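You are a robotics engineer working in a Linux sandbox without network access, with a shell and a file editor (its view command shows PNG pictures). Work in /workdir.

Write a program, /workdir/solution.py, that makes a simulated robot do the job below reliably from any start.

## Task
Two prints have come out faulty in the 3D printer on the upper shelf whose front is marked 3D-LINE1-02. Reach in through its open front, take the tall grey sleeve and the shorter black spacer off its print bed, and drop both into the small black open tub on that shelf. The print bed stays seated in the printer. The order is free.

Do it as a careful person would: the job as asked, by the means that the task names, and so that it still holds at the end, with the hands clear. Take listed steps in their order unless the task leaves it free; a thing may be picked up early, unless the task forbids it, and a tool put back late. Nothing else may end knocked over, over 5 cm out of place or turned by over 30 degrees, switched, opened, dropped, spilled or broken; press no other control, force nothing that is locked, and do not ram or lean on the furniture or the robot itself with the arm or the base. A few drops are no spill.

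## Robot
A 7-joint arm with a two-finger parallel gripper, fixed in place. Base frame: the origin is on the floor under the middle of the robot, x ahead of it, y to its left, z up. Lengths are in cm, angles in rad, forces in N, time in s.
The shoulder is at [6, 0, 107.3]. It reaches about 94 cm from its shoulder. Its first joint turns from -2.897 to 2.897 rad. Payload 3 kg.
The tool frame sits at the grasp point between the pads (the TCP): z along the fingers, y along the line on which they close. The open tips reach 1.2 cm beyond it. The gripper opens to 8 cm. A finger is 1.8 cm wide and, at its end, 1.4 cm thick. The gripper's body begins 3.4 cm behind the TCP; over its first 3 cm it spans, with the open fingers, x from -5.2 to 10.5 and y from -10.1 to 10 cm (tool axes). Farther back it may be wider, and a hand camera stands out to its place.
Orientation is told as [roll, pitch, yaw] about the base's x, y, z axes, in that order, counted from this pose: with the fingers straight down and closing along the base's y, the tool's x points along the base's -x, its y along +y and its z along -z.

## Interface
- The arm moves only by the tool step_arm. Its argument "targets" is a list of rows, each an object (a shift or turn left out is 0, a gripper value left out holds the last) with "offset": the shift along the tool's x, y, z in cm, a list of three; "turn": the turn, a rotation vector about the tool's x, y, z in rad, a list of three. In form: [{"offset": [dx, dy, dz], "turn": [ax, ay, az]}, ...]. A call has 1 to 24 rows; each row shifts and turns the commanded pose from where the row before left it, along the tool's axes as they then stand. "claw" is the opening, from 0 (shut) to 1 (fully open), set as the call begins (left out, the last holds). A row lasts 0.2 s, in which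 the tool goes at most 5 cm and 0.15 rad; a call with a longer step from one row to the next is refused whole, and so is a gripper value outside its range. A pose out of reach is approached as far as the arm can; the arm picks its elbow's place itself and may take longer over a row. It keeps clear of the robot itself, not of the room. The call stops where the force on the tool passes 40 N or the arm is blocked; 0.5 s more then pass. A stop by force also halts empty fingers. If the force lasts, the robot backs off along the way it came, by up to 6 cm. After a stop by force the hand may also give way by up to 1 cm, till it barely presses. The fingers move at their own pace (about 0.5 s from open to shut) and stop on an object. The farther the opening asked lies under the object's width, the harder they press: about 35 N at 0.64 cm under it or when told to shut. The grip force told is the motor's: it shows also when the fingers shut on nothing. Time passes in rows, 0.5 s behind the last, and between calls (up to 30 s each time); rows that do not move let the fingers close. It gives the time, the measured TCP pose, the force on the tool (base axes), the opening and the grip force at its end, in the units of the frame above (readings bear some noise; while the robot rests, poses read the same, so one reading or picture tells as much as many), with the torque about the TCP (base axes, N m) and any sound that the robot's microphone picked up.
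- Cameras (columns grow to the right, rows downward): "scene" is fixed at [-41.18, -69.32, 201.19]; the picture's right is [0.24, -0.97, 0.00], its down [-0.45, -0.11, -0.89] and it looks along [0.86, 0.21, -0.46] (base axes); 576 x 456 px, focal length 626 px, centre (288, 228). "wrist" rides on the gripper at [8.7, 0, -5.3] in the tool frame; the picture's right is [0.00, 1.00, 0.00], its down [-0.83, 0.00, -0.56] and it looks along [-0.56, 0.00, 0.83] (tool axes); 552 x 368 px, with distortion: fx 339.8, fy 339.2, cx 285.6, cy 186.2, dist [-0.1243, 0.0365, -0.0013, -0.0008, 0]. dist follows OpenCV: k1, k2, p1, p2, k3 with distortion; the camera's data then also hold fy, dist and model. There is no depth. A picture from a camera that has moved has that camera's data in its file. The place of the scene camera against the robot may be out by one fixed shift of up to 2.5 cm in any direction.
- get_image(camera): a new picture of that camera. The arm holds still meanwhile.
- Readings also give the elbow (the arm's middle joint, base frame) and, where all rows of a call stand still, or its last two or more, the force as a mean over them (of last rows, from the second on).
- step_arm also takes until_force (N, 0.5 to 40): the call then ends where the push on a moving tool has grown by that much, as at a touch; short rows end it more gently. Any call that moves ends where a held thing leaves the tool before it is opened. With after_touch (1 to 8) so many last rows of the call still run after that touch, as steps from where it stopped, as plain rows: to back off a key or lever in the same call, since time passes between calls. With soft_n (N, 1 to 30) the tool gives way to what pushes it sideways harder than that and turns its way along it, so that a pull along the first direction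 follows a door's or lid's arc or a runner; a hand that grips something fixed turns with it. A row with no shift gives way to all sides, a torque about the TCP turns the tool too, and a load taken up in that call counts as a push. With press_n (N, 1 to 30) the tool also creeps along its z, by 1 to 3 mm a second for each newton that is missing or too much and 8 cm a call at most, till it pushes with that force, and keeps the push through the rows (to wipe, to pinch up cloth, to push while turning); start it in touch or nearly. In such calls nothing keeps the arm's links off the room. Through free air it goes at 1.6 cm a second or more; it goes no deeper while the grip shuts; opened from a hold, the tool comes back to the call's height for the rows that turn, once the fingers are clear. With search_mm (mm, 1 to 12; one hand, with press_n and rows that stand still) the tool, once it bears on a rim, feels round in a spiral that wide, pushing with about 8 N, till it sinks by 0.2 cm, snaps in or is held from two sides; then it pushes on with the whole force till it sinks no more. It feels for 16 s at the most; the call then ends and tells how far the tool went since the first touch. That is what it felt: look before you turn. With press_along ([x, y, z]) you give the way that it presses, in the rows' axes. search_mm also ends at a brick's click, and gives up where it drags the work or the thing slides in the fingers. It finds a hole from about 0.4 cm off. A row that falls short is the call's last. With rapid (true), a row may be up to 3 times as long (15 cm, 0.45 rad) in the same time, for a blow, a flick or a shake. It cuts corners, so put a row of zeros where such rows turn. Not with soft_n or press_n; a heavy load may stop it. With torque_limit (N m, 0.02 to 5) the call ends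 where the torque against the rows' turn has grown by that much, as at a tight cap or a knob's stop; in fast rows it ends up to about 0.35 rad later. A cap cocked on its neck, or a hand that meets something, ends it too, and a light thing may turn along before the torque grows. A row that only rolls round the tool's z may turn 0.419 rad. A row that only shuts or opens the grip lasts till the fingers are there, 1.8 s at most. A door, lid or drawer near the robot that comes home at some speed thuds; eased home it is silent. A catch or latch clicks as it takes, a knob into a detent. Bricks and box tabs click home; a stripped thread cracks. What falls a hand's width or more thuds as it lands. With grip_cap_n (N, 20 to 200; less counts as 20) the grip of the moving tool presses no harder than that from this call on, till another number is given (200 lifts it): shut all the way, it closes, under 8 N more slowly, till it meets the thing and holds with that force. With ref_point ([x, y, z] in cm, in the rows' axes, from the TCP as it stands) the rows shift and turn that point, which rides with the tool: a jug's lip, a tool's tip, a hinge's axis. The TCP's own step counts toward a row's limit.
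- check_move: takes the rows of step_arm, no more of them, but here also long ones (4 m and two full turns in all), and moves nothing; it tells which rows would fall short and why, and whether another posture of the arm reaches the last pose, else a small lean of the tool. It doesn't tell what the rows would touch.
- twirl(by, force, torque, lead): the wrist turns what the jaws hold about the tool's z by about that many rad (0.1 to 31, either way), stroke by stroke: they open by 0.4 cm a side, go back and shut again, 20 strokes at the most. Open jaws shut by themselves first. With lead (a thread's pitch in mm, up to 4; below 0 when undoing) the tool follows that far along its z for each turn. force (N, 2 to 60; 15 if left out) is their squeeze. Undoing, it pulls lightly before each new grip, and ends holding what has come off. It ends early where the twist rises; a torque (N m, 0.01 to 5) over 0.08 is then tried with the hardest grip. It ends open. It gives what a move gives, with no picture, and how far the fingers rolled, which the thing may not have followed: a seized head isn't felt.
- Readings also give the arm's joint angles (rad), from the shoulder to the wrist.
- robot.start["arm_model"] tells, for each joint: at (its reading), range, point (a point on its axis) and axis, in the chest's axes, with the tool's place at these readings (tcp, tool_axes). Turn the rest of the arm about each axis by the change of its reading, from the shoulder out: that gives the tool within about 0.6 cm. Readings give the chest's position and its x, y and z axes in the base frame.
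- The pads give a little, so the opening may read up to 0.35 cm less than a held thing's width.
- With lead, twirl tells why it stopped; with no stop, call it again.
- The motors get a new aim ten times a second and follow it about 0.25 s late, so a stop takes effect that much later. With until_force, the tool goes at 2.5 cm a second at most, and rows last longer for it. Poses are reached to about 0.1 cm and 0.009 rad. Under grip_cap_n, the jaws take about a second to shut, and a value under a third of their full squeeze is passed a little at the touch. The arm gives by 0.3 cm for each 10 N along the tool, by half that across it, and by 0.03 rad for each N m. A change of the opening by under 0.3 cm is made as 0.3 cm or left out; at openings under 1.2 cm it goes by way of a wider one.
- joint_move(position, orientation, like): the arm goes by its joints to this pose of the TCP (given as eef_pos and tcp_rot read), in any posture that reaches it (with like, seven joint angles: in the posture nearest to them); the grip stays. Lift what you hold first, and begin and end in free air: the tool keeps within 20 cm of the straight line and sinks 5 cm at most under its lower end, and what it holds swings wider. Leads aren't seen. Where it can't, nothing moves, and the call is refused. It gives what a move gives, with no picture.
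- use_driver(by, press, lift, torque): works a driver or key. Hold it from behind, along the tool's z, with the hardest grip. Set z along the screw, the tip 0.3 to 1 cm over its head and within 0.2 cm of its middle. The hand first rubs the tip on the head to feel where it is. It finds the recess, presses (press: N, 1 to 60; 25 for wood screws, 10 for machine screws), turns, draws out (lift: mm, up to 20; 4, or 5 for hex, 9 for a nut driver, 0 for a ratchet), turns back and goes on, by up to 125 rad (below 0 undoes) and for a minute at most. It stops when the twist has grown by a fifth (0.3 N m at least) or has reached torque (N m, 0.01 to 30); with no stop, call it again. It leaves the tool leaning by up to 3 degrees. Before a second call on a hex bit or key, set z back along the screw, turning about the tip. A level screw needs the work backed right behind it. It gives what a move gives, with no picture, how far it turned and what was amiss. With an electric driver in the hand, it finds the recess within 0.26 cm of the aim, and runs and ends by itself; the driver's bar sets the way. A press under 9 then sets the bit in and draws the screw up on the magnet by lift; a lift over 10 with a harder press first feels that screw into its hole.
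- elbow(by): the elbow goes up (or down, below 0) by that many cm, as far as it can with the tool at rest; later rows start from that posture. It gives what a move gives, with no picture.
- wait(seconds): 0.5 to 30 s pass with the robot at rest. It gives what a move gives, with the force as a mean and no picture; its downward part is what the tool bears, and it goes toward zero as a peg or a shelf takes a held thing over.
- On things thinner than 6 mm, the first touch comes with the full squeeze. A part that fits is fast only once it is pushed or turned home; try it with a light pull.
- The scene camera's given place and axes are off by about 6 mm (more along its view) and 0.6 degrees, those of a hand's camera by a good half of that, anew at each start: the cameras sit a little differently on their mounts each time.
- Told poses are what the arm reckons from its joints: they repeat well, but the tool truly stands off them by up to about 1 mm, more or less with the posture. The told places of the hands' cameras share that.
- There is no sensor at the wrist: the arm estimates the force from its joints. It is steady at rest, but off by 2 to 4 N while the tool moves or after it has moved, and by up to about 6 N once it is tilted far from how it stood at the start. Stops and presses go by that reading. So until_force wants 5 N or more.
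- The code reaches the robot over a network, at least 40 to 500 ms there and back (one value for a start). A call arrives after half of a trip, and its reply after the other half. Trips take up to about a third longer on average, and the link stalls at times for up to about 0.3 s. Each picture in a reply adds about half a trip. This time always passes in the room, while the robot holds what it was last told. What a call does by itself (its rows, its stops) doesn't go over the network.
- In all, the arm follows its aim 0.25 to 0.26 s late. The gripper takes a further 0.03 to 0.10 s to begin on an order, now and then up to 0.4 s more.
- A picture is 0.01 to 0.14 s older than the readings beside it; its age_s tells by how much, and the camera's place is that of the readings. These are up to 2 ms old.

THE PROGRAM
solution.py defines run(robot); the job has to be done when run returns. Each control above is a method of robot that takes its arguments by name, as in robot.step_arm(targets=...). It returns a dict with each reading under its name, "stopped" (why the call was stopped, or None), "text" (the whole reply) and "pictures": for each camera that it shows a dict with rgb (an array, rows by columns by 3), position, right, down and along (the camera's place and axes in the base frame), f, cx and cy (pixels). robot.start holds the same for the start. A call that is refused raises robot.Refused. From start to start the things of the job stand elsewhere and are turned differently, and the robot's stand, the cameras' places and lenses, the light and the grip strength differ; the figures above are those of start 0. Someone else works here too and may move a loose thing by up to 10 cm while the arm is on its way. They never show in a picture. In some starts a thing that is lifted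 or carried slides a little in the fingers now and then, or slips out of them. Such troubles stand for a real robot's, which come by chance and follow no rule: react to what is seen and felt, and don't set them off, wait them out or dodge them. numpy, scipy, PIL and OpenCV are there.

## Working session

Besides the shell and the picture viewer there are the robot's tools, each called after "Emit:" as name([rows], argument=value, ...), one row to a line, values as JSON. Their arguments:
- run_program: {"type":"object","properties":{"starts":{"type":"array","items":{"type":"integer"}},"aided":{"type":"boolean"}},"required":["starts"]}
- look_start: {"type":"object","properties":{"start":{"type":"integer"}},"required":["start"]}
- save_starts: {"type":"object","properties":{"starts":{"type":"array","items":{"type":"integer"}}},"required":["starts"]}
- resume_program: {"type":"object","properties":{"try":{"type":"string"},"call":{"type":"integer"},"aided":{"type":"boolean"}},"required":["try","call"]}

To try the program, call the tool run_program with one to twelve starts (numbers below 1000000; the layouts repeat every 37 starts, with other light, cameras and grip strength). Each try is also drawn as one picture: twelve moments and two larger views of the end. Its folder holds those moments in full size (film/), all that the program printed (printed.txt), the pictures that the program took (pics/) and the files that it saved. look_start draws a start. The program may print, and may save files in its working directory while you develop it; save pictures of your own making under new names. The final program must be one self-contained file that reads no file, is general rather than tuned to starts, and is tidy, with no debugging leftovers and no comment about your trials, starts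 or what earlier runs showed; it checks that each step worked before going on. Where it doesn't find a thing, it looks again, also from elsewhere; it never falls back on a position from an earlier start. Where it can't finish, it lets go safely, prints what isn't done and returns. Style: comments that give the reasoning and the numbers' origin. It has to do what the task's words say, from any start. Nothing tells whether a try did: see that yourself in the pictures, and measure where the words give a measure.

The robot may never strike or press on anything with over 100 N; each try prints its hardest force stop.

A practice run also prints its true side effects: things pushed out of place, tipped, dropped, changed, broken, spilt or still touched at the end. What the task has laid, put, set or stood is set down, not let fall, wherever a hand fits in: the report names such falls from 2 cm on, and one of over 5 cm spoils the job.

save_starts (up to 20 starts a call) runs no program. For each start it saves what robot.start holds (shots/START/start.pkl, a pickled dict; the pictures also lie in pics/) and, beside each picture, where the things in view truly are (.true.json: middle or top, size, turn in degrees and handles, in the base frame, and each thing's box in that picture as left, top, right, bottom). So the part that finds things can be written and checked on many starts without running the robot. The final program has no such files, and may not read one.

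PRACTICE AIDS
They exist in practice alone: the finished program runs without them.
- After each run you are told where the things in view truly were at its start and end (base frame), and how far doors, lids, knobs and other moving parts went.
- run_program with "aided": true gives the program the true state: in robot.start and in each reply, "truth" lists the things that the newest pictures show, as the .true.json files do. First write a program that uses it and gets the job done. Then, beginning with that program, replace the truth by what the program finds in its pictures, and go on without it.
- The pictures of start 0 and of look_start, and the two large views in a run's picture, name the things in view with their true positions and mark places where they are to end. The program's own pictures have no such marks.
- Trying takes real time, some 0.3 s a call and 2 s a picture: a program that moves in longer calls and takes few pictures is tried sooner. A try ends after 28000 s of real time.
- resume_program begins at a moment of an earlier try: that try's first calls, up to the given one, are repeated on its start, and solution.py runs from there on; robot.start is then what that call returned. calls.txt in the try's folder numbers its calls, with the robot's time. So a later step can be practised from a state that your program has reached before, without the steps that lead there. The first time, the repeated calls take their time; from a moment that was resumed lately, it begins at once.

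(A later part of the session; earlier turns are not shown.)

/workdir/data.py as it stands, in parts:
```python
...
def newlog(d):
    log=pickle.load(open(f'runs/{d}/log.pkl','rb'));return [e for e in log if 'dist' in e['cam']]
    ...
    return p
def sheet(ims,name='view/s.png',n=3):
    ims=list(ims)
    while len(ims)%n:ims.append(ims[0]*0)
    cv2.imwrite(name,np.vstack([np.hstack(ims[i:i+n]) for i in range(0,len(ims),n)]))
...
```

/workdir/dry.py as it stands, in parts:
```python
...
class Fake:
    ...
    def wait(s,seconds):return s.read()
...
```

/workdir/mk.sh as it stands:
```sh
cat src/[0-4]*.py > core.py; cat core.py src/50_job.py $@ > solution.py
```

Emit:
run_program(starts=[200,201,202,203,204,205,206,207,208,209,210,211])

```text
start 200: the program ran to its end; ended at 157 s after 67 calls; force stops 0; side effects: none; picture: runs/041_start200/film.png
truly, at the start (base frame, cm): printed sleeve middle [57.0, 0.0, 151.7], turned -90.0 degrees; purge tub middle [52.7, -36.2, 142.8], turned -133.0 degrees; printed spacer middle [56.5, 9.0, 150.5], turned -90.0 degrees; upper right printer start key middle [45.0, -18.4, 141.7], slid to -0.0 (shut 0.0, open 0.2); upper right printer bed-down key middle [45.0, -23.2, 141.7], slid to -0.0 (shut 0.0, open 0.2); print bed middle [61.5, 1.4, 148.1], turned -90.0 degrees; upper right printer bed lift middle [65.1, 1.4, 146.6], slid to -0.0 (shut -0.2, open 16.9)
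truly, at the end (base frame, cm): printed sleeve middle [51.5, -36.3, 140.7], turned -123.0 degrees; purge tub middle [51.7, -35.3, 142.8], turned -134.0 degrees; upper right printer start key middle [45.0, -18.4, 141.7], slid to -0.0 (shut 0.0, open 0.2); upper right printer bed-down key middle [45.0, -23.2, 141.7], slid to -0.0 (shut 0.0, open 0.2); upper right printer top lid middle [60.3, 1.4, 175.2], turned to -0.0 degrees (shut 0.0, open 100.0); print bed middle [61.5, 1.4, 148.1], turned -90.0 degrees; upper right printer middle [61.5, 1.4, 157.2], turned -90.0 degrees; upper right printer bed lift middle [65.1, 1.4, 146.6], slid to -0.0 (shut -0.2, open 16.9)
truly, parts that move: upper right printer start key slides from 0 (shut) to 2 (open) mm: -0 at the start, -0 to -0 on the way, -0 at the end; upper right printer bed-down key slides from 0 (shut) to 2 (open) mm: -0 at the start, -0 to -0 on the way, -0 at the end; upper right printer bed lift slides from -2 (shut) to 169 (open) mm: -0 at the start, -0 to -0 on the way, -0 at the end; upper right printer top lid turns from 0 (shut) to 100 (open) degrees: -0 at the start, -0 to -0 on the way, -0 at the end; upper right printer power switch turns from -11 (shut) to 11 (open) degrees: 11 at the start, 11 to 11 on the way, 11 at the end
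Trying again: the black spacer is no longer where it was.

start 201: the program ran to its end; ended at 168 s after 60 calls; force stops 0; side effects: none; picture: runs/041_start201/film.png
truly, at the start (base frame, cm): printed sleeve middle [33.2, -54.4, 151.7], turned -135.0 degrees; purge tub middle [2.3, -75.0, 142.8], turned -78.0 degrees; printed spacer middle [39.2, -47.7, 150.5], turned -135.0 degrees
truly, at the end (base frame, cm): purge tub middle [2.2, -74.5, 142.8], turned -78.0 degrees; printed spacer middle [5.2, -74.8, 143.2], turned -174.0 degrees; upper right printer start key middle [11.7, -59.0, 141.7], slid to -0.0 (shut 0.0, open 0.2); upper right printer bed-down key middle [8.3, -62.4, 141.7], slid to -0.0 (shut 0.0, open 0.2); upper right printer top lid middle [36.6, -55.8, 175.2], turned to -0.0 degrees (shut 0.0, open 100.0); print bed middle [37.4, -56.6, 148.1], turned -135.0 degrees; upper right printer middle [37.4, -56.6, 157.2], turned -135.0 degrees; upper right printer bed lift middle [40.0, -59.2, 146.6], slid to -0.0 (shut -0.2, open 16.9)
truly, parts that move: upper right printer print head slides from -211 (shut) to 211 (open) mm: -205 at the start, -205 to -205 on the way, -205 at the end; upper right printer start key slides from 0 (shut) to 2 (open) mm: -0 at the start, -0 to -0 on the way, -0 at the end; upper right printer top lid turns from 0 (shut) to 100 (open) degrees: -0 at the start, -0 to -0 on the way, -0 at the end; upper right printer bed lift slides from -2 (shut) to 169 (open) mm: -0 at the start, -0 to -0 on the way, -0 at the end; upper right printer bed-down key slides from 0 (shut) to 2 (open) mm: -0 at the start, -0 to -0 on the way, -0 at the end; upper right printer power switch turns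 from -11 (shut) to 11 (open) degrees: 11 at the start, 11 to 11 on the way, 11 at the end
Trying again: the move ended early (stopped in row 10: the force on the tool changed by as much as was asked; the commanded pose now lies on the row's line, as far along as the tool got).

start 202: the program ran to its end; ended at 143 s after 53 calls; force stops 0; side effects: none; picture: runs/041_start202/film.png
truly, at the start (base frame, cm): printed sleeve middle [47.4, 47.4, 151.7], turned -45.0 degrees; purge tub middle [67.7, 16.1, 142.8], turned -166.0 degrees; printed spacer middle [40.7, 53.4, 150.5], turned -45.0 degrees; upper right printer bed-down key middle [55.3, 22.5, 141.7], slid to -0.0 (shut 0.0, open 0.2); upper right printer start key middle [51.9, 25.9, 141.7], slid to -0.0 (shut 0.0, open 0.2)
truly, at the end (base frame, cm): printed sleeve middle [65.3, 17.6, 142.5], turned -85.0 degrees; purge tub middle [66.7, 16.2, 142.8], turned -163.0 degrees; upper right printer start key middle [51.9, 25.9, 141.7], slid to -0.0 (shut 0.0, open 0.2); upper right printer bed-down key middle [55.3, 22.5, 141.7], slid to -0.0 (shut 0.0, open 0.2); upper right printer top lid middle [48.7, 50.7, 175.2], turned to -0.0 degrees (shut 0.0, open 100.0); print bed middle [49.6, 51.5, 148.1], turned -45.0 degrees; upper right printer middle [49.6, 51.5, 157.2], turned -45.0 degrees; upper right printer bed lift middle [52.1, 54.1, 146.6], slid to -0.0 (shut -0.2, open 16.9); upper right printer power switch middle [20.8, 56.5, 142.0], turned to 11.0 degrees (shut -11.0, open 11.0)
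truly, parts that move: upper right printer bed-down key slides from 0 (shut) to 2 (open) mm: -0 at the start, -0 to -0 on the way, -0 at the end; upper right printer start key slides from 0 (shut) to 2 (open) mm: -0 at the start, -0 to -0 on the way, -0 at the end; upper right printer top lid turns from 0 (shut) to 100 (open) degrees: -0 at the start, -0 to -0 on the way, -0 at the end; upper right printer bed lift slides from -2 (shut) to 169 (open) mm: -0 at the start, -0 to -0 on the way, -0 at the end; upper right printer power switch turns from -11 (shut) to 11 (open) degrees: 11 at the start, 11 to 11 on the way, 11 at the end

start 203: the program ran to its end; ended at 139 s after 53 calls; force stops 0; side effects: none; picture: runs/041_start203/film.png
truly, at the start (base frame, cm): printed sleeve middle [33.2, 33.2, 151.7], turned -45.0 degrees; purge tub middle [51.0, 0.8, 142.8], turned 41.0 degrees; printed spacer middle [26.5, 39.2, 150.5], turned -45.0 degrees; upper right printer bed-down key middle [41.1, 8.3, 141.7], slid to -0.0 (shut 0.0, open 0.2); upper right printer start key middle [37.8, 11.7, 141.7], slid to -0.0 (shut 0.0, open 0.2)
truly, at the end (base frame, cm): printed sleeve middle [49.0, 1.1, 142.6], turned -120.0 degrees; purge tub middle [50.3, 0.8, 142.8], turned 40.0 degrees; printed spacer middle [52.9, -0.7, 142.9], turned -140.0 degrees; upper right printer start key middle [37.8, 11.7, 141.7], slid to -0.0 (shut 0.0, open 0.2); upper right printer bed-down key middle [41.1, 8.3, 141.7], slid to -0.0 (shut 0.0, open 0.2); upper right printer top lid middle [34.6, 36.6, 175.2], turned to -0.0 degrees (shut 0.0, open 100.0); print bed middle [35.4, 37.4, 148.1], turned -45.0 degrees; upper right printer middle [35.4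, 37.4, 157.2], turned -45.0 degrees; upper right printer bed lift middle [38.0, 40.0, 146.6], slid to -0.0 (shut -0.2, open 16.9)
truly, parts that move: upper right printer bed-down key slides from 0 (shut) to 2 (open) mm: -0 at the start, -0 to -0 on the way, -0 at the end; upper right printer start key slides from 0 (shut) to 2 (open) mm: -0 at the start, -0 to -0 on the way, -0 at the end; upper right printer bed lift slides from -2 (shut) to 169 (open) mm: -0 at the start, -0 to -0 on the way, -0 at the end; upper right printer power switch turns from -11 (shut) to 11 (open) degrees: 11 at the start, 11 to 11 on the way, 11 at the end; upper right printer top lid turns from 0 (shut) to 100 (open) degrees: -0 at the start, -0 to -0 on the way, -0 at the end

start 204: the program ran to its end; ended at 173 s after 61 calls; force stops 0; side effects: none; picture: runs/041_start204/film.png
truly, at the start (base frame, cm): printed sleeve middle [47.0, 20.0, 151.7], turned -90.0 degrees; purge tub middle [41.8, -14.9, 142.8], turned -64.0 degrees; printed spacer middle [46.5, 29.0, 150.5], turned -90.0 degrees; upper right printer power switch middle [34.7, 45.2, 142.0], turned to 11.0 degrees (shut -11.0, open 11.0); printed spacer middle [32.0, 58.0, 140.9], turned -90.0 degrees; print bed middle [51.5, 21.4, 148.1], turned -90.0 degrees; upper right printer bed lift middle [55.1, 21.4, 146.6], slid to -0.0 (shut -0.2, open 16.9)
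truly, at the end (base frame, cm): printed sleeve middle [44.5, -15.3, 142.5], turned 130.0 degrees; purge tub middle [42.9, -15.3, 142.8], turned -66.0 degrees; upper right printer start key middle [35.0, 1.6, 141.7], slid to -0.0 (shut 0.0, open 0.2); upper right printer bed-down key middle [35.0, -3.2, 141.7], slid to -0.0 (shut 0.0, open 0.2); print bed middle [51.5, 21.4, 148.1], turned -90.0 degrees; upper right printer middle [51.5, 21.4, 157.2], turned -90.0 degrees; upper right printer bed lift middle [55.1, 21.4, 146.6], slid to -0.0 (shut -0.2, open 16.9); upper right printer top lid middle [50.3, 21.4, 175.2], turned to -0.0 degrees (shut 0.0, open 100.0); upper right printer power switch middle [34.7, 45.2, 142.0], turned to 11.0 degrees (shut -11.0, open 11.0)
truly, parts that move: upper right printer power switch turns from -11 (shut) to 11 (open) degrees: 11 at the start, 11 to 11 on the way, 11 at the end; upper right printer bed lift slides from -2 (shut) to 169 (open) mm: -0 at the start, -0 to -0 on the way, -0 at the end; upper right printer top lid turns from 0 (shut) to 100 (open) degrees: -0 at the start, -0 to -0 on the way, -0 at the end; upper right printer start key slides from 0 (shut) to 2 (open) mm: -0 at the start, -0 to -0 on the way, -0 at the end; upper right printer bed-down key slides from 0 (shut) to 2 (open) mm: -0 at the start, -0 to -0 on the way, -0 at the end
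Trying again: the black spacer is no longer where it was.

start 205: the program ran to its end; ended at 163 s after 60 calls; force stops 0; side effects: none; picture: runs/041_start205/film.png
truly, at the start (base frame, cm): printed sleeve middle [67.0, -5.0, 151.7], turned -90.0 degrees; purge tub middle [56.1, -41.1, 142.8], turned 170.0 degrees; printed spacer middle [66.5, 4.0, 150.5], turned -90.0 degrees; upper right printer start key middle [55.0, -23.4, 141.7], slid to -0.0 (shut 0.0, open 0.2); upper right printer bed-down key middle [55.0, -28.2, 141.7], slid to -0.0 (shut 0.0, open 0.2); upper right printer power switch middle [54.7, 20.2, 142.0], turned to 11.0 degrees (shut -11.0, open 11.0); print bed middle [71.5, -3.6, 148.1], turned -90.0 degrees; printed spacer middle [52.0, 33.0, 140.9], turned -90.0 degrees; upper right printer bed lift middle [75.1, -3.6, 146.6], slid to -0.0 (shut -0.2, open 16.9)
truly, at the end (base frame, cm): printed sleeve middle [53.9, -41.8, 142.5], turned -140.0 degrees; purge tub middle [54.9, -40.9, 142.8], turned 165.0 degrees; printed spacer middle [56.0, -39.1, 141.3], turned -172.0 degrees; upper right printer start key middle [55.0, -23.4, 141.7], slid to -0.0 (shut 0.0, open 0.2); upper right printer bed-down key middle [55.0, -28.2, 141.7], slid to -0.0 (shut 0.0, open 0.2); upper right printer top lid middle [70.3, -3.6, 175.2], turned to -0.0 degrees (shut 0.0, open 100.0); print bed middle [71.5, -3.6, 148.1], turned -90.0 degrees; upper right printer middle [71.5, -3.6, 157.2], turned -90.0 degrees; upper right printer bed lift middle [75.1, -3.6, 146.6], slid to -0.0 (shut -0.2, open 16.9)
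truly, parts that move: upper right printer start key slides from 0 (shut) to 2 (open) mm: -0 at the start, -0 to -0 on the way, -0 at the end; upper right printer bed-down key slides from 0 (shut) to 2 (open) mm: -0 at the start, -0 to -0 on the way, -0 at the end; upper right printer power switch turns from -11 (shut) to 11 (open) degrees: 11 at the start, 11 to 11 on the way, 11 at the end; upper right printer bed lift slides from -2 (shut) to 169 (open) mm: -0 at the start, -0 to -0 on the way, -0 at the end; upper right printer top lid turns from 0 (shut) to 100 (open) degrees: -0 at the start, -0 to -0 on the way, -0 at the end
Trying again: the black spacer is no longer where it was.

start 206: the program ran to its end; ended at 217 s after 81 calls; force stops 0; side effects: none; picture: runs/041_start206/film.png
truly, at the start (base frame, cm): printed sleeve middle [33.2, 40.3, 151.7], turned -45.0 degrees; purge tub middle [53.4, 8.7, 142.8], turned 19.0 degrees; printed spacer middle [26.5, 46.3, 150.5], turned -45.0 degrees; upper right printer bed-down key middle [41.1, 15.4, 141.7], slid to -0.0 (shut 0.0, open 0.2); upper right printer start key middle [37.8, 18.8, 141.7], slid to -0.0 (shut 0.0, open 0.2)
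truly, at the end (base frame, cm): printed sleeve middle [54.0, 7.1, 142.5], turned -147.0 degrees; purge tub middle [53.4, 8.7, 142.8], turned 19.0 degrees; upper right printer start key middle [37.8, 18.8, 141.7], slid to -0.0 (shut 0.0, open 0.2); upper right printer bed-down key middle [41.1, 15.4, 141.7], slid to -0.0 (shut 0.0, open 0.2); upper right printer top lid middle [34.6, 43.6, 175.2], turned to -0.0 degrees (shut 0.0, open 100.0); print bed middle [35.4, 44.5, 148.1], turned -45.0 degrees; upper right printer middle [35.4, 44.5, 157.2], turned -45.0 degrees; upper right printer bed lift middle [38.0, 47.0, 146.6], slid to 0.0 (shut -0.2, open 16.9)
truly, parts that move: upper right printer bed-down key slides from 0 (shut) to 2 (open) mm: -0 at the start, -0 to -0 on the way, -0 at the end; upper right printer start key slides from 0 (shut) to 2 (open) mm: -0 at the start, -0 to -0 on the way, -0 at the end; upper right printer bed lift slides from -2 (shut) to 169 (open) mm: -0 at the start, -0 to -0 on the way, 0 at the end; upper right printer top lid turns from 0 (shut) to 100 (open) degrees: -0 at the start, -0 to -0 on the way, -0 at the end; upper right printer power switch turns from -11 (shut) to 11 (open) degrees: 11 at the start, 11 to 11 on the way, 11 at the end
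Trying again: the move ended early (stopped in row 10: the held thing left the tool; the commanded pose is now the measured one).
Trying again: the black spacer is no longer where it was.

start 207: the program ran to its end; ended at 136 s after 52 calls; force stops 0; side effects: none; picture: runs/041_start207/film.png
truly, at the start (base frame, cm): printed sleeve middle [47.4, 19.1, 151.7], turned -45.0 degrees; purge tub middle [72.1, -8.9, 142.8], turned 140.0 degrees; printed spacer middle [40.7, 25.1, 150.5], turned -45.0 degrees; upper right printer bed-down key middle [55.3, -5.8, 141.7], slid to -0.0 (shut 0.0, open 0.2); upper right printer start key middle [51.9, -2.4, 141.7], slid to -0.0 (shut 0.0, open 0.2)
truly, at the end (base frame, cm): printed sleeve middle [72.6, -5.8, 142.5], turned -134.0 degrees; purge tub middle [72.3, -7.6, 142.8], turned 144.0 degrees; printed spacer middle [72.7, -8.5, 141.3], turned -72.0 degrees; upper right printer start key middle [51.9, -2.4, 141.7], slid to -0.0 (shut 0.0, open 0.2); upper right printer bed-down key middle [55.3, -5.8, 141.7], slid to -0.0 (shut 0.0, open 0.2); upper right printer top lid middle [48.7, 22.4, 175.2], turned to -0.0 degrees (shut 0.0, open 100.0); print bed middle [49.6, 23.3, 148.1], turned -45.0 degrees; upper right printer middle [49.6, 23.3, 157.2], turned -45.0 degrees; upper right printer bed lift middle [52.1, 25.8, 146.6], slid to -0.0 (shut -0.2, open 16.9)
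truly, parts that move: upper right printer bed-down key slides from 0 (shut) to 2 (open) mm: -0 at the start, -0 to -0 on the way, -0 at the end; upper right printer start key slides from 0 (shut) to 2 (open) mm: -0 at the start, -0 to -0 on the way, -0 at the end; upper right printer bed lift slides from -2 (shut) to 169 (open) mm: -0 at the start, -0 to -0 on the way, -0 at the end; upper right printer power switch turns from -11 (shut) to 11 (open) degrees: 11 at the start, 11 to 11 on the way, 11 at the end; upper right printer top lid turns from 0 (shut) to 100 (open) degrees: -0 at the start, -0 to -0 on the way, -0 at the end

start 208: the program ran to its end; ended at 156 s after 54 calls; force stops 0; side effects: none; picture: runs/041_start208/film.png
truly, at the start (base frame, cm): printed sleeve middle [77.0, -5.0, 151.7], turned -90.0 degrees; purge tub middle [69.7, -39.0, 142.8], turned -2.0 degrees; printed spacer middle [76.5, 4.0, 150.5], turned -90.0 degrees; upper right printer start key middle [65.0, -23.4, 141.7], slid to -0.0 (shut 0.0, open 0.2); upper right printer bed-down key middle [65.0, -28.2, 141.7], slid to -0.0 (shut 0.0, open 0.2); print bed middle [81.5, -3.6, 148.1], turned -90.0 degrees; upper right printer bed lift middle [85.1, -3.6, 146.6], slid to -0.0 (shut -0.2, open 16.9)
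truly, at the end (base frame, cm): purge tub middle [69.7, -37.9, 142.8], turned -4.0 degrees; printed spacer middle [70.9, -35.1, 143.2], turned -96.0 degrees; upper right printer start key middle [65.0, -23.4, 141.7], slid to -0.0 (shut 0.0, open 0.2); upper right printer bed-down key middle [65.0, -28.2, 141.7], slid to -0.0 (shut 0.0, open 0.2); upper right printer top lid middle [80.3, -3.6, 175.2], turned to -0.0 degrees (shut 0.0, open 100.0); print bed middle [81.5, -3.6, 148.1], turned -90.0 degrees; upper right printer middle [81.5, -3.6, 157.2], turned -90.0 degrees; upper right printer bed lift middle [85.1, -3.6, 146.6], slid to -0.0 (shut -0.2, open 16.9)
truly, parts that move: upper right printer start key slides from 0 (shut) to 2 (open) mm: -0 at the start, -0 to -0 on the way, -0 at the end; upper right printer bed-down key slides from 0 (shut) to 2 (open) mm: -0 at the start, -0 to -0 on the way, -0 at the end; upper right printer bed lift slides from -2 (shut) to 169 (open) mm: -0 at the start, -0 to -0 on the way, -0 at the end; upper right printer top lid turns from 0 (shut) to 100 (open) degrees: -0 at the start, -0 to -0 on the way, -0 at the end; upper right printer power switch turns from -11 (shut) to 11 (open) degrees: 11 at the start, 11 to 11 on the way, 11 at the end

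start 209: the program ran to its end; ended at 151 s after 57 calls; force stops 0; side effects: none; picture: runs/041_start209/film.png
truly, at the start (base frame, cm): printed sleeve middle [67.0, -10.0, 151.7], turned -90.0 degrees; purge tub middle [60.0, -44.9, 142.8], turned -128.0 degrees; printed spacer middle [66.5, -1.0, 150.5], turned -90.0 degrees; upper right printer start key middle [55.0, -28.4, 141.7], slid to -0.0 (shut 0.0, open 0.2); print bed middle [71.5, -8.6, 148.1], turned -90.0 degrees
truly, at the end (base frame, cm): printed sleeve middle [61.4, -44.1, 140.7], turned -127.0 degrees; purge tub middle [60.2, -44.7, 142.8], turned -126.0 degrees; upper right printer start key middle [55.0, -28.4, 141.7], slid to -0.0 (shut 0.0, open 0.2); upper right printer bed-down key middle [55.0, -33.2, 141.7], slid to -0.0 (shut 0.0, open 0.2); upper right printer top lid middle [70.3, -8.6, 175.2], turned to -0.0 degrees (shut 0.0, open 100.0); print bed middle [71.5, -8.6, 148.1], turned -90.0 degrees; upper right printer middle [71.5, -8.6, 157.2], turned -90.0 degrees; upper right printer bed lift middle [75.1, -8.6, 146.6], slid to -0.0 (shut -0.2, open 16.9)
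truly, parts that move: upper right printer start key slides from 0 (shut) to 2 (open) mm: -0 at the start, -0 to -0 on the way, -0 at the end; upper right printer bed-down key slides from 0 (shut) to 2 (open) mm: -0 at the start, -0 to -0 on the way, -0 at the end; upper right printer bed lift slides from -2 (shut) to 169 (open) mm: -0 at the start, -0 to -0 on the way, -0 at the end; upper right printer top lid turns from 0 (shut) to 100 (open) degrees: -0 at the start, -0 to -0 on the way, -0 at the end; upper right printer power switch turns from -11 (shut) to 11 (open) degrees: 11 at the start, 11 to 11 on the way, 11 at the end

start 210: the program ran to its end; ended at 141 s after 55 calls; force stops 0; side effects: none; picture: runs/041_start210/film.png
truly, at the start (base frame, cm): printed sleeve middle [72.0, -5.0, 151.7], turned -90.0 degrees; purge tub middle [61.2, -42.0, 142.8], turned -169.0 degrees; printed spacer middle [71.5, 4.0, 150.5], turned -90.0 degrees; upper right printer start key middle [60.0, -23.4, 141.7], slid to -0.0 (shut 0.0, open 0.2); upper right printer bed-down key middle [60.0, -28.2, 141.7], slid to -0.0 (shut 0.0, open 0.2); print bed middle [76.5, -3.6, 148.1], turned -90.0 degrees; upper right printer bed lift middle [80.1, -3.6, 146.6], slid to -0.0 (shut -0.2, open 16.9); upper right printer middle [76.5, -3.6, 157.2], turned -90.0 degrees
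truly, at the end (base frame, cm): printed sleeve middle [61.9, -41.9, 140.6], turned -150.0 degrees; purge tub middle [61.5, -41.6, 142.8], turned -166.0 degrees; printed spacer middle [60.3, -38.9, 143.6], turned -151.0 degrees; upper right printer start key middle [60.0, -23.4, 141.7], slid to -0.0 (shut 0.0, open 0.2); upper right printer bed-down key middle [60.0, -28.2, 141.7], slid to -0.0 (shut 0.0, open 0.2); upper right printer top lid middle [75.3, -3.6, 175.2], turned to -0.0 degrees (shut 0.0, open 100.0); print bed middle [76.5, -3.6, 148.1], turned -90.0 degrees; upper right printer middle [76.5, -3.6, 157.2], turned -90.0 degrees; upper right printer bed lift middle [80.1, -3.6, 146.6], slid to -0.0 (shut -0.2, open 16.9)
truly, parts that move: upper right printer start key slides from 0 (shut) to 2 (open) mm: -0 at the start, -0 to -0 on the way, -0 at the end; upper right printer bed-down key slides from 0 (shut) to 2 (open) mm: -0 at the start, -0 to -0 on the way, -0 at the end; upper right printer bed lift slides from -2 (shut) to 169 (open) mm: -0 at the start, -0 to -0 on the way, -0 at the end; upper right printer top lid turns from 0 (shut) to 100 (open) degrees: -0 at the start, -0 to -0 on the way, -0 at the end; upper right printer print head slides from -211 (shut) to 211 (open) mm: -205 at the start, -205 to -205 on the way, -205 at the end; upper right printer power switch turns from -11 (shut) to 11 (open) degrees: 11 at the start, 11 to 11 on the way, 11 at the end

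start 211: the program ran to its end; ended at 150 s after 62 calls; force stops 0; side effects: none; picture: runs/041_start211/film.png
truly, at the start (base frame, cm): printed sleeve middle [54.4, -40.3, 151.7], turned -135.0 degrees; purge tub middle [26.7, -62.6, 142.8], turned 43.0 degrees; printed spacer middle [60.5, -33.6, 150.5], turned -135.0 degrees; upper right printer power switch middle [63.5, -13.8, 142.0], turned to 11.0 degrees (shut -11.0, open 11.0)
truly, at the end (base frame, cm): printed sleeve middle [27.8, -63.8, 142.5], turned -172.0 degrees; purge tub middle [26.7, -62.6, 142.8], turned 43.0 degrees; upper right printer start key middle [32.9, -44.8, 141.7], slid to -0.0 (shut 0.0, open 0.2); upper right printer bed-down key middle [29.6, -48.2, 141.7], slid to -0.0 (shut 0.0, open 0.2); upper right printer top lid middle [57.8, -41.6, 175.2], turned to -0.0 degrees (shut 0.0, open 100.0); print bed middle [58.6, -42.5, 148.1], turned -135.0 degrees; upper right printer middle [58.6, -42.5, 157.2], turned -135.0 degrees; upper right printer bed lift middle [61.2, -45.1, 146.6], slid to 0.0 (shut -0.2, open 16.9); upper right printer power switch middle [63.5, -13.8, 142.0], turned to 11.0 degrees (shut -11.0, open 11.0)
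truly, parts that move: upper right printer power switch turns from -11 (shut) to 11 (open) degrees: 11 at the start, 11 to 11 on the way, 11 at the end; upper right printer bed lift slides from -2 (shut) to 169 (open) mm: -0 at the start, -0 to -0 on the way, 0 at the end; upper right printer top lid turns from 0 (shut) to 100 (open) degrees: -0 at the start, -0 to -0 on the way, -0 at the end; upper right printer start key slides from 0 (shut) to 2 (open) mm: -0 at the start, -0 to -0 on the way, -0 at the end; upper right printer bed-down key slides from 0 (shut) to 2 (open) mm: -0 at the start, -0 to -0 on the way, -0 at the end
Trying again: the black spacer is no longer where it was.
```

```bash
cd /workdir && ls runs/041_start201 runs/041_start201/pics runs/041_start201/film; cut -c1-200 runs/041_start201/calls.txt | head -70; cat t40.py
```

```text
runs/041_start201:
calls.txt
film
film.png
pics
printed.txt
solution.py

runs/041_start201/film:
00_0s.png
01_26s.png
02_38s.png
03_50s.png
04_65s.png
05_80s.png
06_92s.png
07_105s.png
08_119s.png
09_137s.png
10_156s.png
11_168s.png

runs/041_start201/pics:
000_scene.json
000_scene.png
000_wrist.json
000_wrist.png
008_wrist.json
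008_wrist.png
011_wrist.json
011_wrist.png
013_wrist.json
013_wrist.png
016_wrist.json
016_wrist.png
018_wrist.json
018_wrist.png
021_wrist.json
021_wrist.png
025_wrist.json
025_wrist.png
028_wrist.json
028_wrist.png
030_wrist.json
030_wrist.png
037_wrist.json
037_wrist.png
044_wrist.json
044_wrist.png
047_wrist.json
047_wrist.png
050_wrist.json
050_wrist.png
054_wrist.json
054_wrist.png
056_wrist.json
056_wrist.png
058_wrist.json
058_wrist.png
065_wrist.json
065_wrist.png
070_wrist.json
070_wrist.png
077_wrist.json
077_wrist.png
079_wrist.json
079_wrist.png
1 20.7 s step_arm
2 26.3 s step_arm
3 31.9 s step_arm
4 32.9 s step_arm
5 33.2 s get_image
6 37.5 s step_arm
7 37.9 s get_image
8 41.1 s step_arm
9 41.5 s get_image
10 43.5 s step_arm
11 43.9 s get_image
12 46.9 s step_arm
13 47.2 s get_image
14 50.4 s step_arm
15 50.7 s get_image
16 58.1 s step_arm
17 61.9 s step_arm
18 62.1 s get_image
19 64.5 s step_arm
20 64.8 s get_image
21 67.5 s step_arm
22 67.8 s get_image
23 69.9 s step_arm
24 71.1 s step_arm
25 73.3 s step_arm
26 80.2 s step_arm
27 80.6 s get_image
28 86.0 s step_arm
29 87.8 s step_arm
30 92.0 s step_arm
31 93.8 s step_arm
32 94.1 s get_image
33 97.8 s step_arm
34 98.1 s get_image
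35 105.1 s step_arm
36 105.5 s get_image
37 109.4 s step_arm
38 112.8 s step_arm
39 113.2 s get_image
40 115.6 s step_arm
41 115.9 s get_image
42 118.5 s step_arm
43 118.9 s get_image
44 120.9 s step_arm
45 122.1 s step_arm
46 125.3 s step_arm
47 131.0 s step_arm
48 131.4 s get_image
49 137.4 s step_arm
50 140.2 s wait
51 144.5 s step_arm
52 144.8 s get_image
53 150.0 s step_arm
54 151.8 s step_arm
55 156.1 s step_arm
56 158.1 s step_arm
57 158.4 s get_image
58 162.2 s step_arm
59 162.6 s get_image
60 168.0 s step_arm
from data import *
import sys
np.set_printoptions(suppress=True,precision=2,linewidth=200)
L=newlog(sys.argv[1]);ims=[]
for i in map(int,sys.argv[2].split(',')):
    e=L[i];p=picof(e);im=draw(p,laid(e['tub'],TUB_RIM),z=1) if e['tub'] is not None else draw(p,np.zeros((0,2,3)),z=1)
    im[p.free==0]=im[p.free==0]*0.6+(60,0,0);cv2.putText(im,f"{i} {e['tag']}",(5,20),0,0.6,(0,255,255),2);ims.append(im)
sheet(ims)
```

```bash
cd /workdir && cat > upics.py <<'E'
"""sheet of pictures of an unaided run: upics.py <run dir> idx,idx (negative from the end)"""
import sys,glob,cv2,numpy as np
def load(f,g=0.5):
    im=cv2.imread(f).astype(np.float32)/255
    return np.uint8(255*np.clip(im**g*1.05,0,1))
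ims=[]
for spec in sys.argv[1:]:
    d,idx=spec.split(':')
    fs=sorted(glob.glob(f'runs/*{d}/pics/*_wrist.png'))
    for i in map(int,idx.split(',')):
        im=load(fs[i]); cv2.putText(im,f"{d} {fs[i].split('/')[-1][:3]}",(5,20),0,0.6,(0,255,255),2); ims.append(im)
while len(ims)%3: ims.append(ims[0]*0)
cv2.imwrite('view/s.png',np.vstack([np.hstack(ims[k:k+3]) for k in range(0,len(ims),3)]))
E
python upics.py 041_start201:11,12,13,-4,-3,-2
```

```text
(no output)
```

View /workdir/view/s.png

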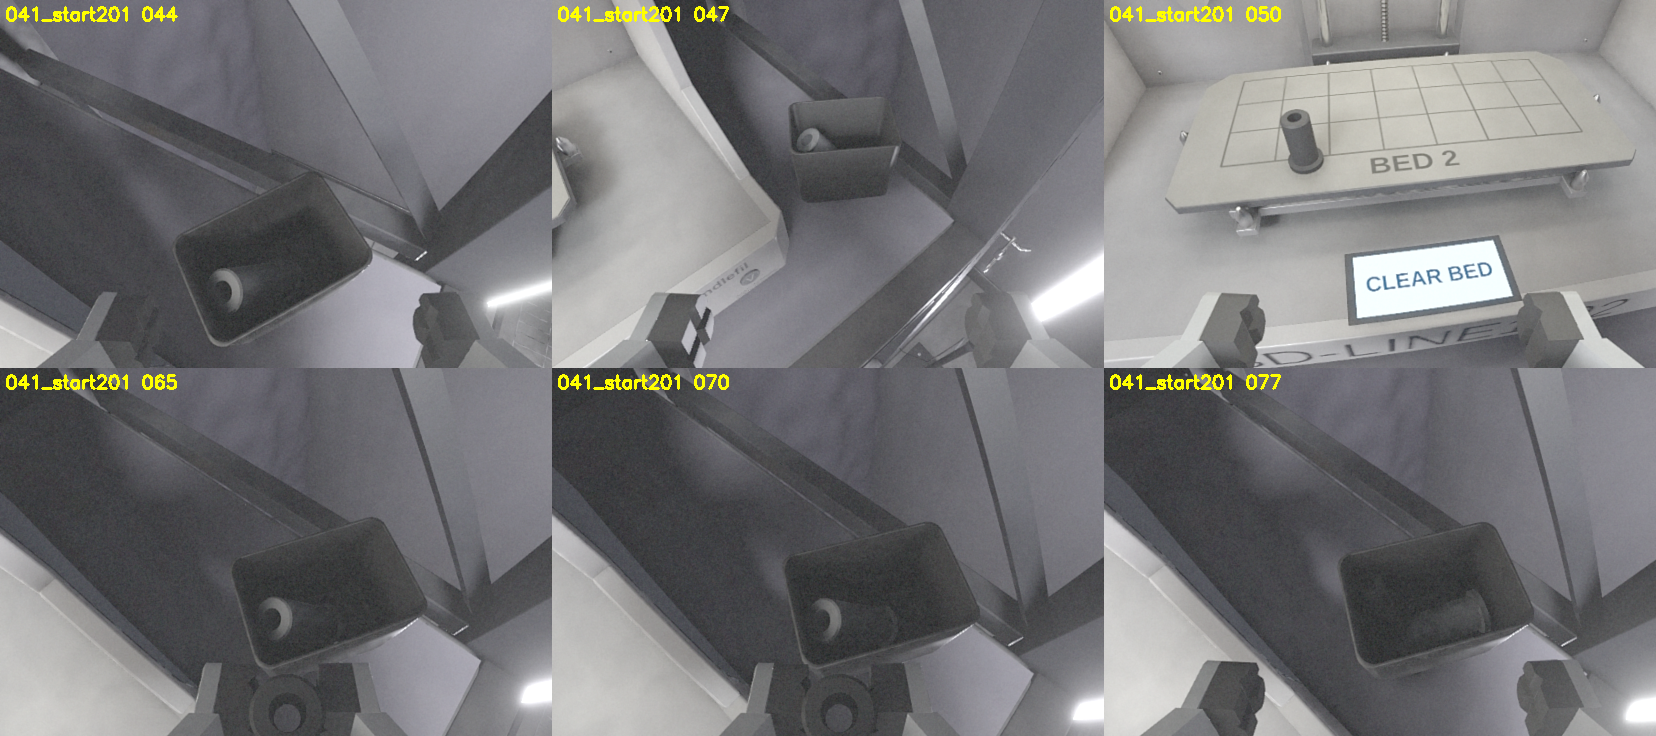

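```bash
cd /workdir && cat > solution.py <<'E'
def run(robot):
    print(robot.start["text"][:900])
    print({k: robot.start[k] for k in ("eef_pos","tcp_rot","force","torque","joint angles")})
    print(robot.wait(seconds=1)["force"])
    import pickle
    pickle.dump({k:v for k,v in robot.start.items() if k!='pictures'}, open('r.pkl','wb'))
E
```

```text
(no output)
```

Emit:
resume_program(try="041_start201", call=49)

```text
start 201: the program ran to its end; ended at 139 s after 1 calls; force stops 0; side effects: print is still touched; picture: runs/042_start201/film.png
truly, at the start (base frame, cm): printed sleeve middle [33.2, -54.4, 151.7], turned -135.0 degrees; purge tub middle [2.3, -75.0, 142.8], turned -78.0 degrees; printed spacer middle [39.2, -47.7, 150.5], turned -135.0 degrees
truly, at the end (base frame, cm): printed sleeve middle [3.4, -73.8, 142.8], turned -150.0 degrees; purge tub middle [2.2, -74.4, 142.8], turned -78.0 degrees; printed spacer middle [4.2, -74.4, 148.0], turned 179.0 degrees; upper right printer start key middle [11.7, -59.0, 141.7], slid to -0.0 (shut 0.0, open 0.2); snap hook middle [-16.5, -71.1, 130.9], turned -135.0 degrees; print bed middle [37.4, -56.6, 148.1], turned -135.0 degrees; upper right printer bed lift middle [40.0, -59.2, 146.6], slid to -0.0 (shut -0.2, open 16.9); upper right printer middle [37.4, -56.6, 157.2], turned -135.0 degrees
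truly, parts that move: upper right printer print head slides from -211 (shut) to 211 (open) mm: -205 at the start, -205 to -205 on the way, -205 at the end; upper right printer start key slides from 0 (shut) to 2 (open) mm: -0 at the start, -0 to -0 on the way, -0 at the end; upper right printer top lid turns from 0 (shut) to 100 (open) degrees: -0 at the start, -0 to -0 on the way, -0 at the end; upper right printer bed lift slides from -2 (shut) to 169 (open) mm: -0 at the start, -0 to -0 on the way, -0 at the end; upper right printer bed-down key slides from 0 (shut) to 2 (open) mm: -0 at the start, -0 to -0 on the way, -0 at the end
clock: 137.4
eef_pos: [4.06, -74.35, 148.99]
tcp_rot: [-0.051, 1.092, 1.402]
force: [-2.9, 4.5, 3.5]
torque: [-0.27, -0.32, 0.77]
grip_width: 1.78
finger_force: 35.0
joint angles: [0.682, -0.733, -1.491, 1.073, -1.34, 1.012, -2.573]
elbow: [-4.8, -19.41, 131.21]
joints allow a turn about the tool's z of: [4.712, -1.047]
chest position: [-0.01, -0.0, 107.29]
chest axes: [[1.0, 0.0, 0.0], [0.0, 1.0, 0.0], [0.0, 0.0, 1.0]]
stopped in row 10: the force on the tool changed by as much as was asked; the commanded pose now lies on the row's line, as far along as the tool got
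{'eef_pos': [4.06, -74.35, 148.99], 'tcp_rot': [-0.051, 1.092, 1.402], 'force': [-2.9, 4.5, 3.5], 'torque': [-0.27, -0.32, 0.77], 'joint angles': [0.682, -0.733, -1.491, 1.073, -1.34, 1.012, -2.573]}
[-2.6, 4.7, 1.9]
```

```bash
cd /workdir && sh mk.sh && md5sum solution.py
```

```text
caebebe99ccb17e238946edd807d8ba7  solution.py
```

```bash
cd /workdir && cat > uend.py <<'E'
"""last close look into the tub of each unaided try of a run"""
import sys,glob,cv2,numpy as np
ims=[]
for d in sorted(glob.glob(f'runs/{sys.argv[1]}_*')):
    fs=sorted(glob.glob(d+'/pics/*_wrist.png'))
    im=cv2.imread(fs[-2]).astype(np.float32)[90:350,130:450]
    im=cv2.GaussianBlur(im,(0,0),1.0)
    lo=np.percentile(im,0.5); hi=np.percentile(im,60)*1.6
    im=np.uint8(255*np.clip((im-lo*0.8)/(hi-lo*0.8),0,1)**0.6)
    cv2.putText(im,d.split('start')[1],(5,20),0,0.6,(0,255,255),2); ims.append(im)
while len(ims)%4: ims.append(ims[0]*0)
cv2.imwrite('view/s.png',np.vstack([np.hstack(ims[k:k+4]) for k in range(0,len(ims),4)]))
E
python uend.py 041; cat data.py
```

```text
import glob,pickle,json,numpy as np,cv2,dev,os
from core import *
def truthW(things):
    o,a=dev.frame_from_truth(things);return pose(o,dev.rz(a))
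def scenes():
    out=[]
    for s in sorted(int(x) for x in os.listdir('shots')):
        d,t=dev.load(s);out.append((s,d['pictures']['scene'],truthW(t)))
    for f in sorted(glob.glob('runs/01[12]_start*/log.pkl')):
        d=os.path.dirname(f);c=json.load(open(d+'/pics/000_scene.json'));c['rgb']=cv2.imread(d+'/pics/000_scene.png')[:,:,::-1]
        out.append((int(d.split('start')[1]),c,pickle.load(open(f,'rb'))[0]['W']))
    return out
def logs(pat='runs/01[12]_start*/log.pkl'):
    for f in sorted(glob.glob(pat)):
        yield int(f.split('start')[1].split('/')[0]),pickle.load(open(f,'rb'))
def things(e):
    W=e['W'];inv=np.linalg.inv(W);K={};yaw=np.degrees(np.arctan2(W[1,0],W[0,0]))
    for x in e['truth']:
        p=place(inv,x['centre'])
        if x['name']=='purge tub':K['tub']=(p,(x['yaw']-yaw+90)%180-90)
        elif x['name']=='printed sleeve':K['sleeve']=(p,x['tilt'])
        elif x['name']=='printed spacer' and p[1]<34:K['spacer']=(p,x['tilt'])
    return K
def draw(pic,samples,z=2,g=.55,col=(0,0,255),im=None):
    if im is None: im=cv2.resize((255*(pic.rgb/255)**g).astype(np.uint8)[:,:,::-1],None,fx=z,fy=z,interpolation=cv2.INTER_CUBIC)
    for p in pic.project(samples.reshape(-1,2,3)[:,0]):
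        if abs(p)<2000: cv2.circle(im,(int(((p.real+.5)*z-.5)*8),int(((p.imag+.5)*z-.5)*8)),8,col,-1,cv2.LINE_AA,3)
    return im
def fingers(p,e,G,held=None):
    r=e['reading'];T=np.linalg.inv(G)@pose(r['eef_pos'],Rotation.from_euler("xyz", r["tcp_rot"]).as_matrix() @ FINGERS_DOWN)
    balls=np.array(finger_balls(r['grip_width']))
    for b in balls:
        c=place(T,b[:3]);q=p.project(c);rad=1.25*abs(p.project(c+b[3]*p.camera[:3,1]*-1)-q)
        cv2.circle(p.free,(int(q.real),int(q.imag)),int(rad),0,-1)
    if r['grip_width']<2.5 and r['grip_width']>1:
        cv2.circle(p.free,(280,335),70,0,-1)
    return T
_R={}
def registered(log,s):
    """pictures in the estimated printer frame; returns pictures, G"""
    f='reg.pkl';R=pickle.load(open(f,'rb')) if os.path.exists(f) else {}
    W=log[0]['W']
    def pics(G,mount,es):
        P=[]
        for e in es:
            p=Picture(e['cam']);p.camera=np.linalg.inv(G)@p.camera@mount;p.tool=fingers(p,e,G);P.append(p)
        return P
    if s not in R:
        D,mount,sh=register(pics(W,np.eye(4),log[:4]),0.5);R[s]=(W@D,mount);pickle.dump(R,open(f,'wb'))
    G,mount=R[s];es=[e for e in log if 'dist' in e['cam']]
    return es,pics(G,mount,es),G
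def truth_in(e,G):
    return things(dict(e,W=G))
def newlog(d):
    log=pickle.load(open(f'runs/{d}/log.pkl','rb'));return [e for e in log if 'dist' in e['cam']]
def toolof(e):
    r=e['reading'];return np.linalg.inv(e['G'])@pose(r['eef_pos'],Rotation.from_euler("xyz", r["tcp_rot"]).as_matrix() @ FINGERS_DOWN)
def picof(e,hide=True):
    p=Picture(e['cam']);p.camera=np.linalg.inv(e['G'])@p.camera@e['mount'];T=toolof(e)
    if hide:
        for b in finger_balls(e['reading']['grip_width'])+e['load']: p.hide(place(T,b[:3]),1.15*b[3])
    return p
def sheet(ims,name='view/s.png',n=3):
    ims=list(ims)
    while len(ims)%n:ims.append(ims[0]*0)
    cv2.imwrite(name,np.vstack([np.hstack(ims[i:i+n]) for i in range(0,len(ims),n)]))
class _R: pass
_MODEL=pickle.load(open('shots/0/start.pkl','rb'))['arm_model']
def armof(e):
    r=_R();r.start=dict(e['reading'],arm_model=_MODEL);a=Arm(r);a.printer=e['G'];a.opening=e['reading']['grip_width'];a.load=e['load'];return a
def explain(arm,post):
    """which ball / box / joint limits the slack"""
    balls,frames=arm.balls(),link_frames(post);out=[]
    for b in balls:
        c=place(frames[int(b[0])],b[1:4]);cp=place(np.linalg.inv(arm.printer),c)
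        for j,bx in enumerate(FURNITURE+arm.things):
            out.append((float(gaps(cp[None],[bx])[0]-b[4]-b[5]),tuple(b[:4]),j))
        out.append((float(gaps(c[None],MAST)[0]-b[4]-b[5]),tuple(b[:4]),'mast'))
    ts=np.minimum(post-arm.limits[:,0],arm.limits[:,1]-post);out.append((25*(ts.min()-.04),'joint',int(ts.argmin())))
    out.sort(key=lambda x:x[0]);return [(round(a,2),tuple(float(x) for x in b) if b!='joint' else b,c) for a,b,c in out[:3]]
def ypr(T):
    level = np.array([[0.0, 0.0, 1.0], [0.0, -1.0, 0.0], [1.0, 0.0, 0.0]])
    return Rotation.from_matrix(T[:3,:3]@level.T).as_euler('ZYX',degrees=True)
```

View /workdir/view/s.png

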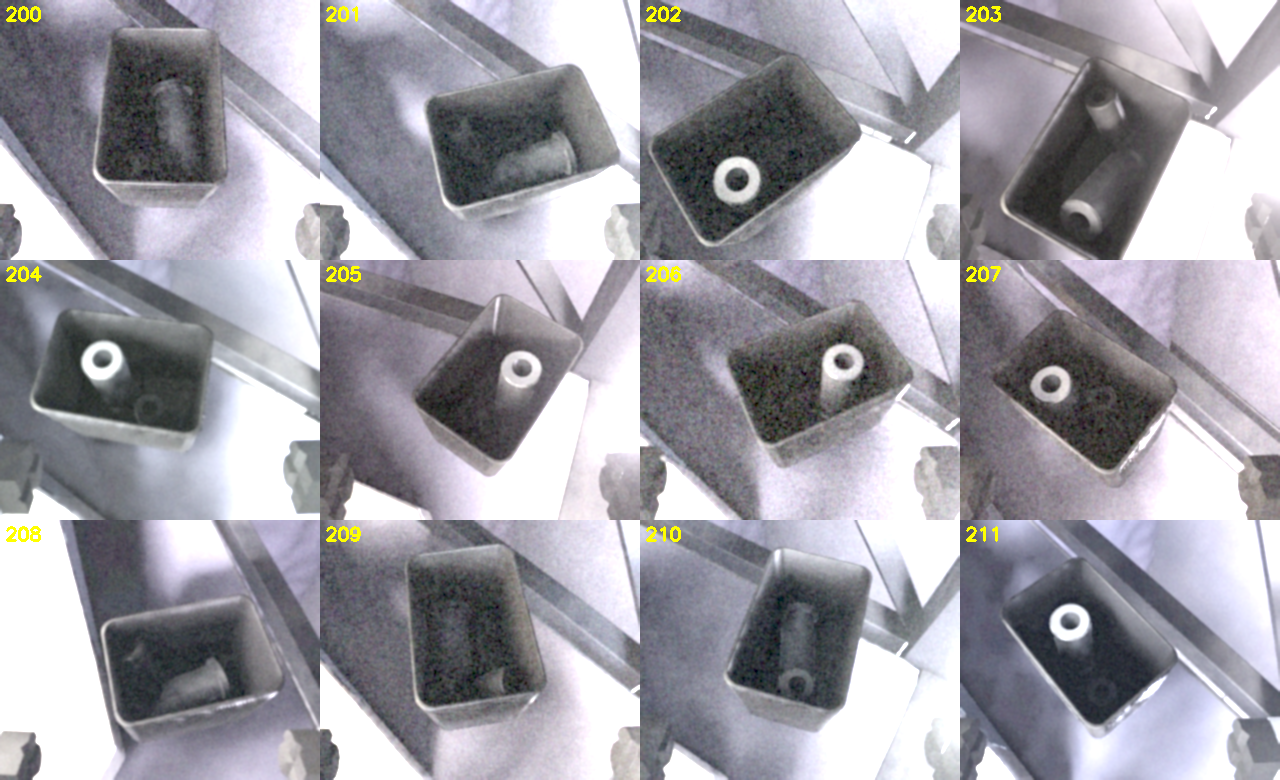

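```bash
cd /workdir && cat > t70.py <<'E'
from data import *
import sys
np.set_printoptions(suppress=True,precision=1,linewidth=200)
out=[]
for d in sorted(glob.glob('runs/0[2-4]*_start*/log.pkl')):
    d=d.split('/')[1]
    try: L=newlog(d)
    except Exception: continue
    for i,e in enumerate(L):
        if 'tag' in e and e['tag'].startswith('check_tub') and e['truth']:
            s=[x for x in e['truth'] if x['name']=='printed sleeve']
            if s: out.append((d,i,s[0]['tilt'])); last=s[0]
            else: out.append((d,i,None))
            break
print(len(out)); print(last)
import collections
print(collections.Counter([None if t is None else int(t//10)*10 for _,_,t in out]))
print([(d,i,t) for d,i,t in out if t is not None and 3<t<85])
E
OMP_NUM_THREADS=1 python t70.py
```

```text
66
{'name': 'printed sleeve', 'centre': [58.6, -44.2, 142.6], 'size': [3.0, 3.0, 6.4], 'yaw': -164.0, 'tilt': 44, 'foot_top_z': [139.1, 146.2]}
Counter({0: 36, 90: 20, 40: 7, 30: 3})
[('025_start41', 15, 37), ('025_start76', 15, 44), ('025_start88', 10, 42), ('027_start104', 11, 38), ('028_start115', 10, 41), ('029_start112', 12, 46), ('029_start117', 12, 42), ('040_start124', 10, 43), ('040_start126', 10, 39), ('040_start135', 10, 44)]
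```

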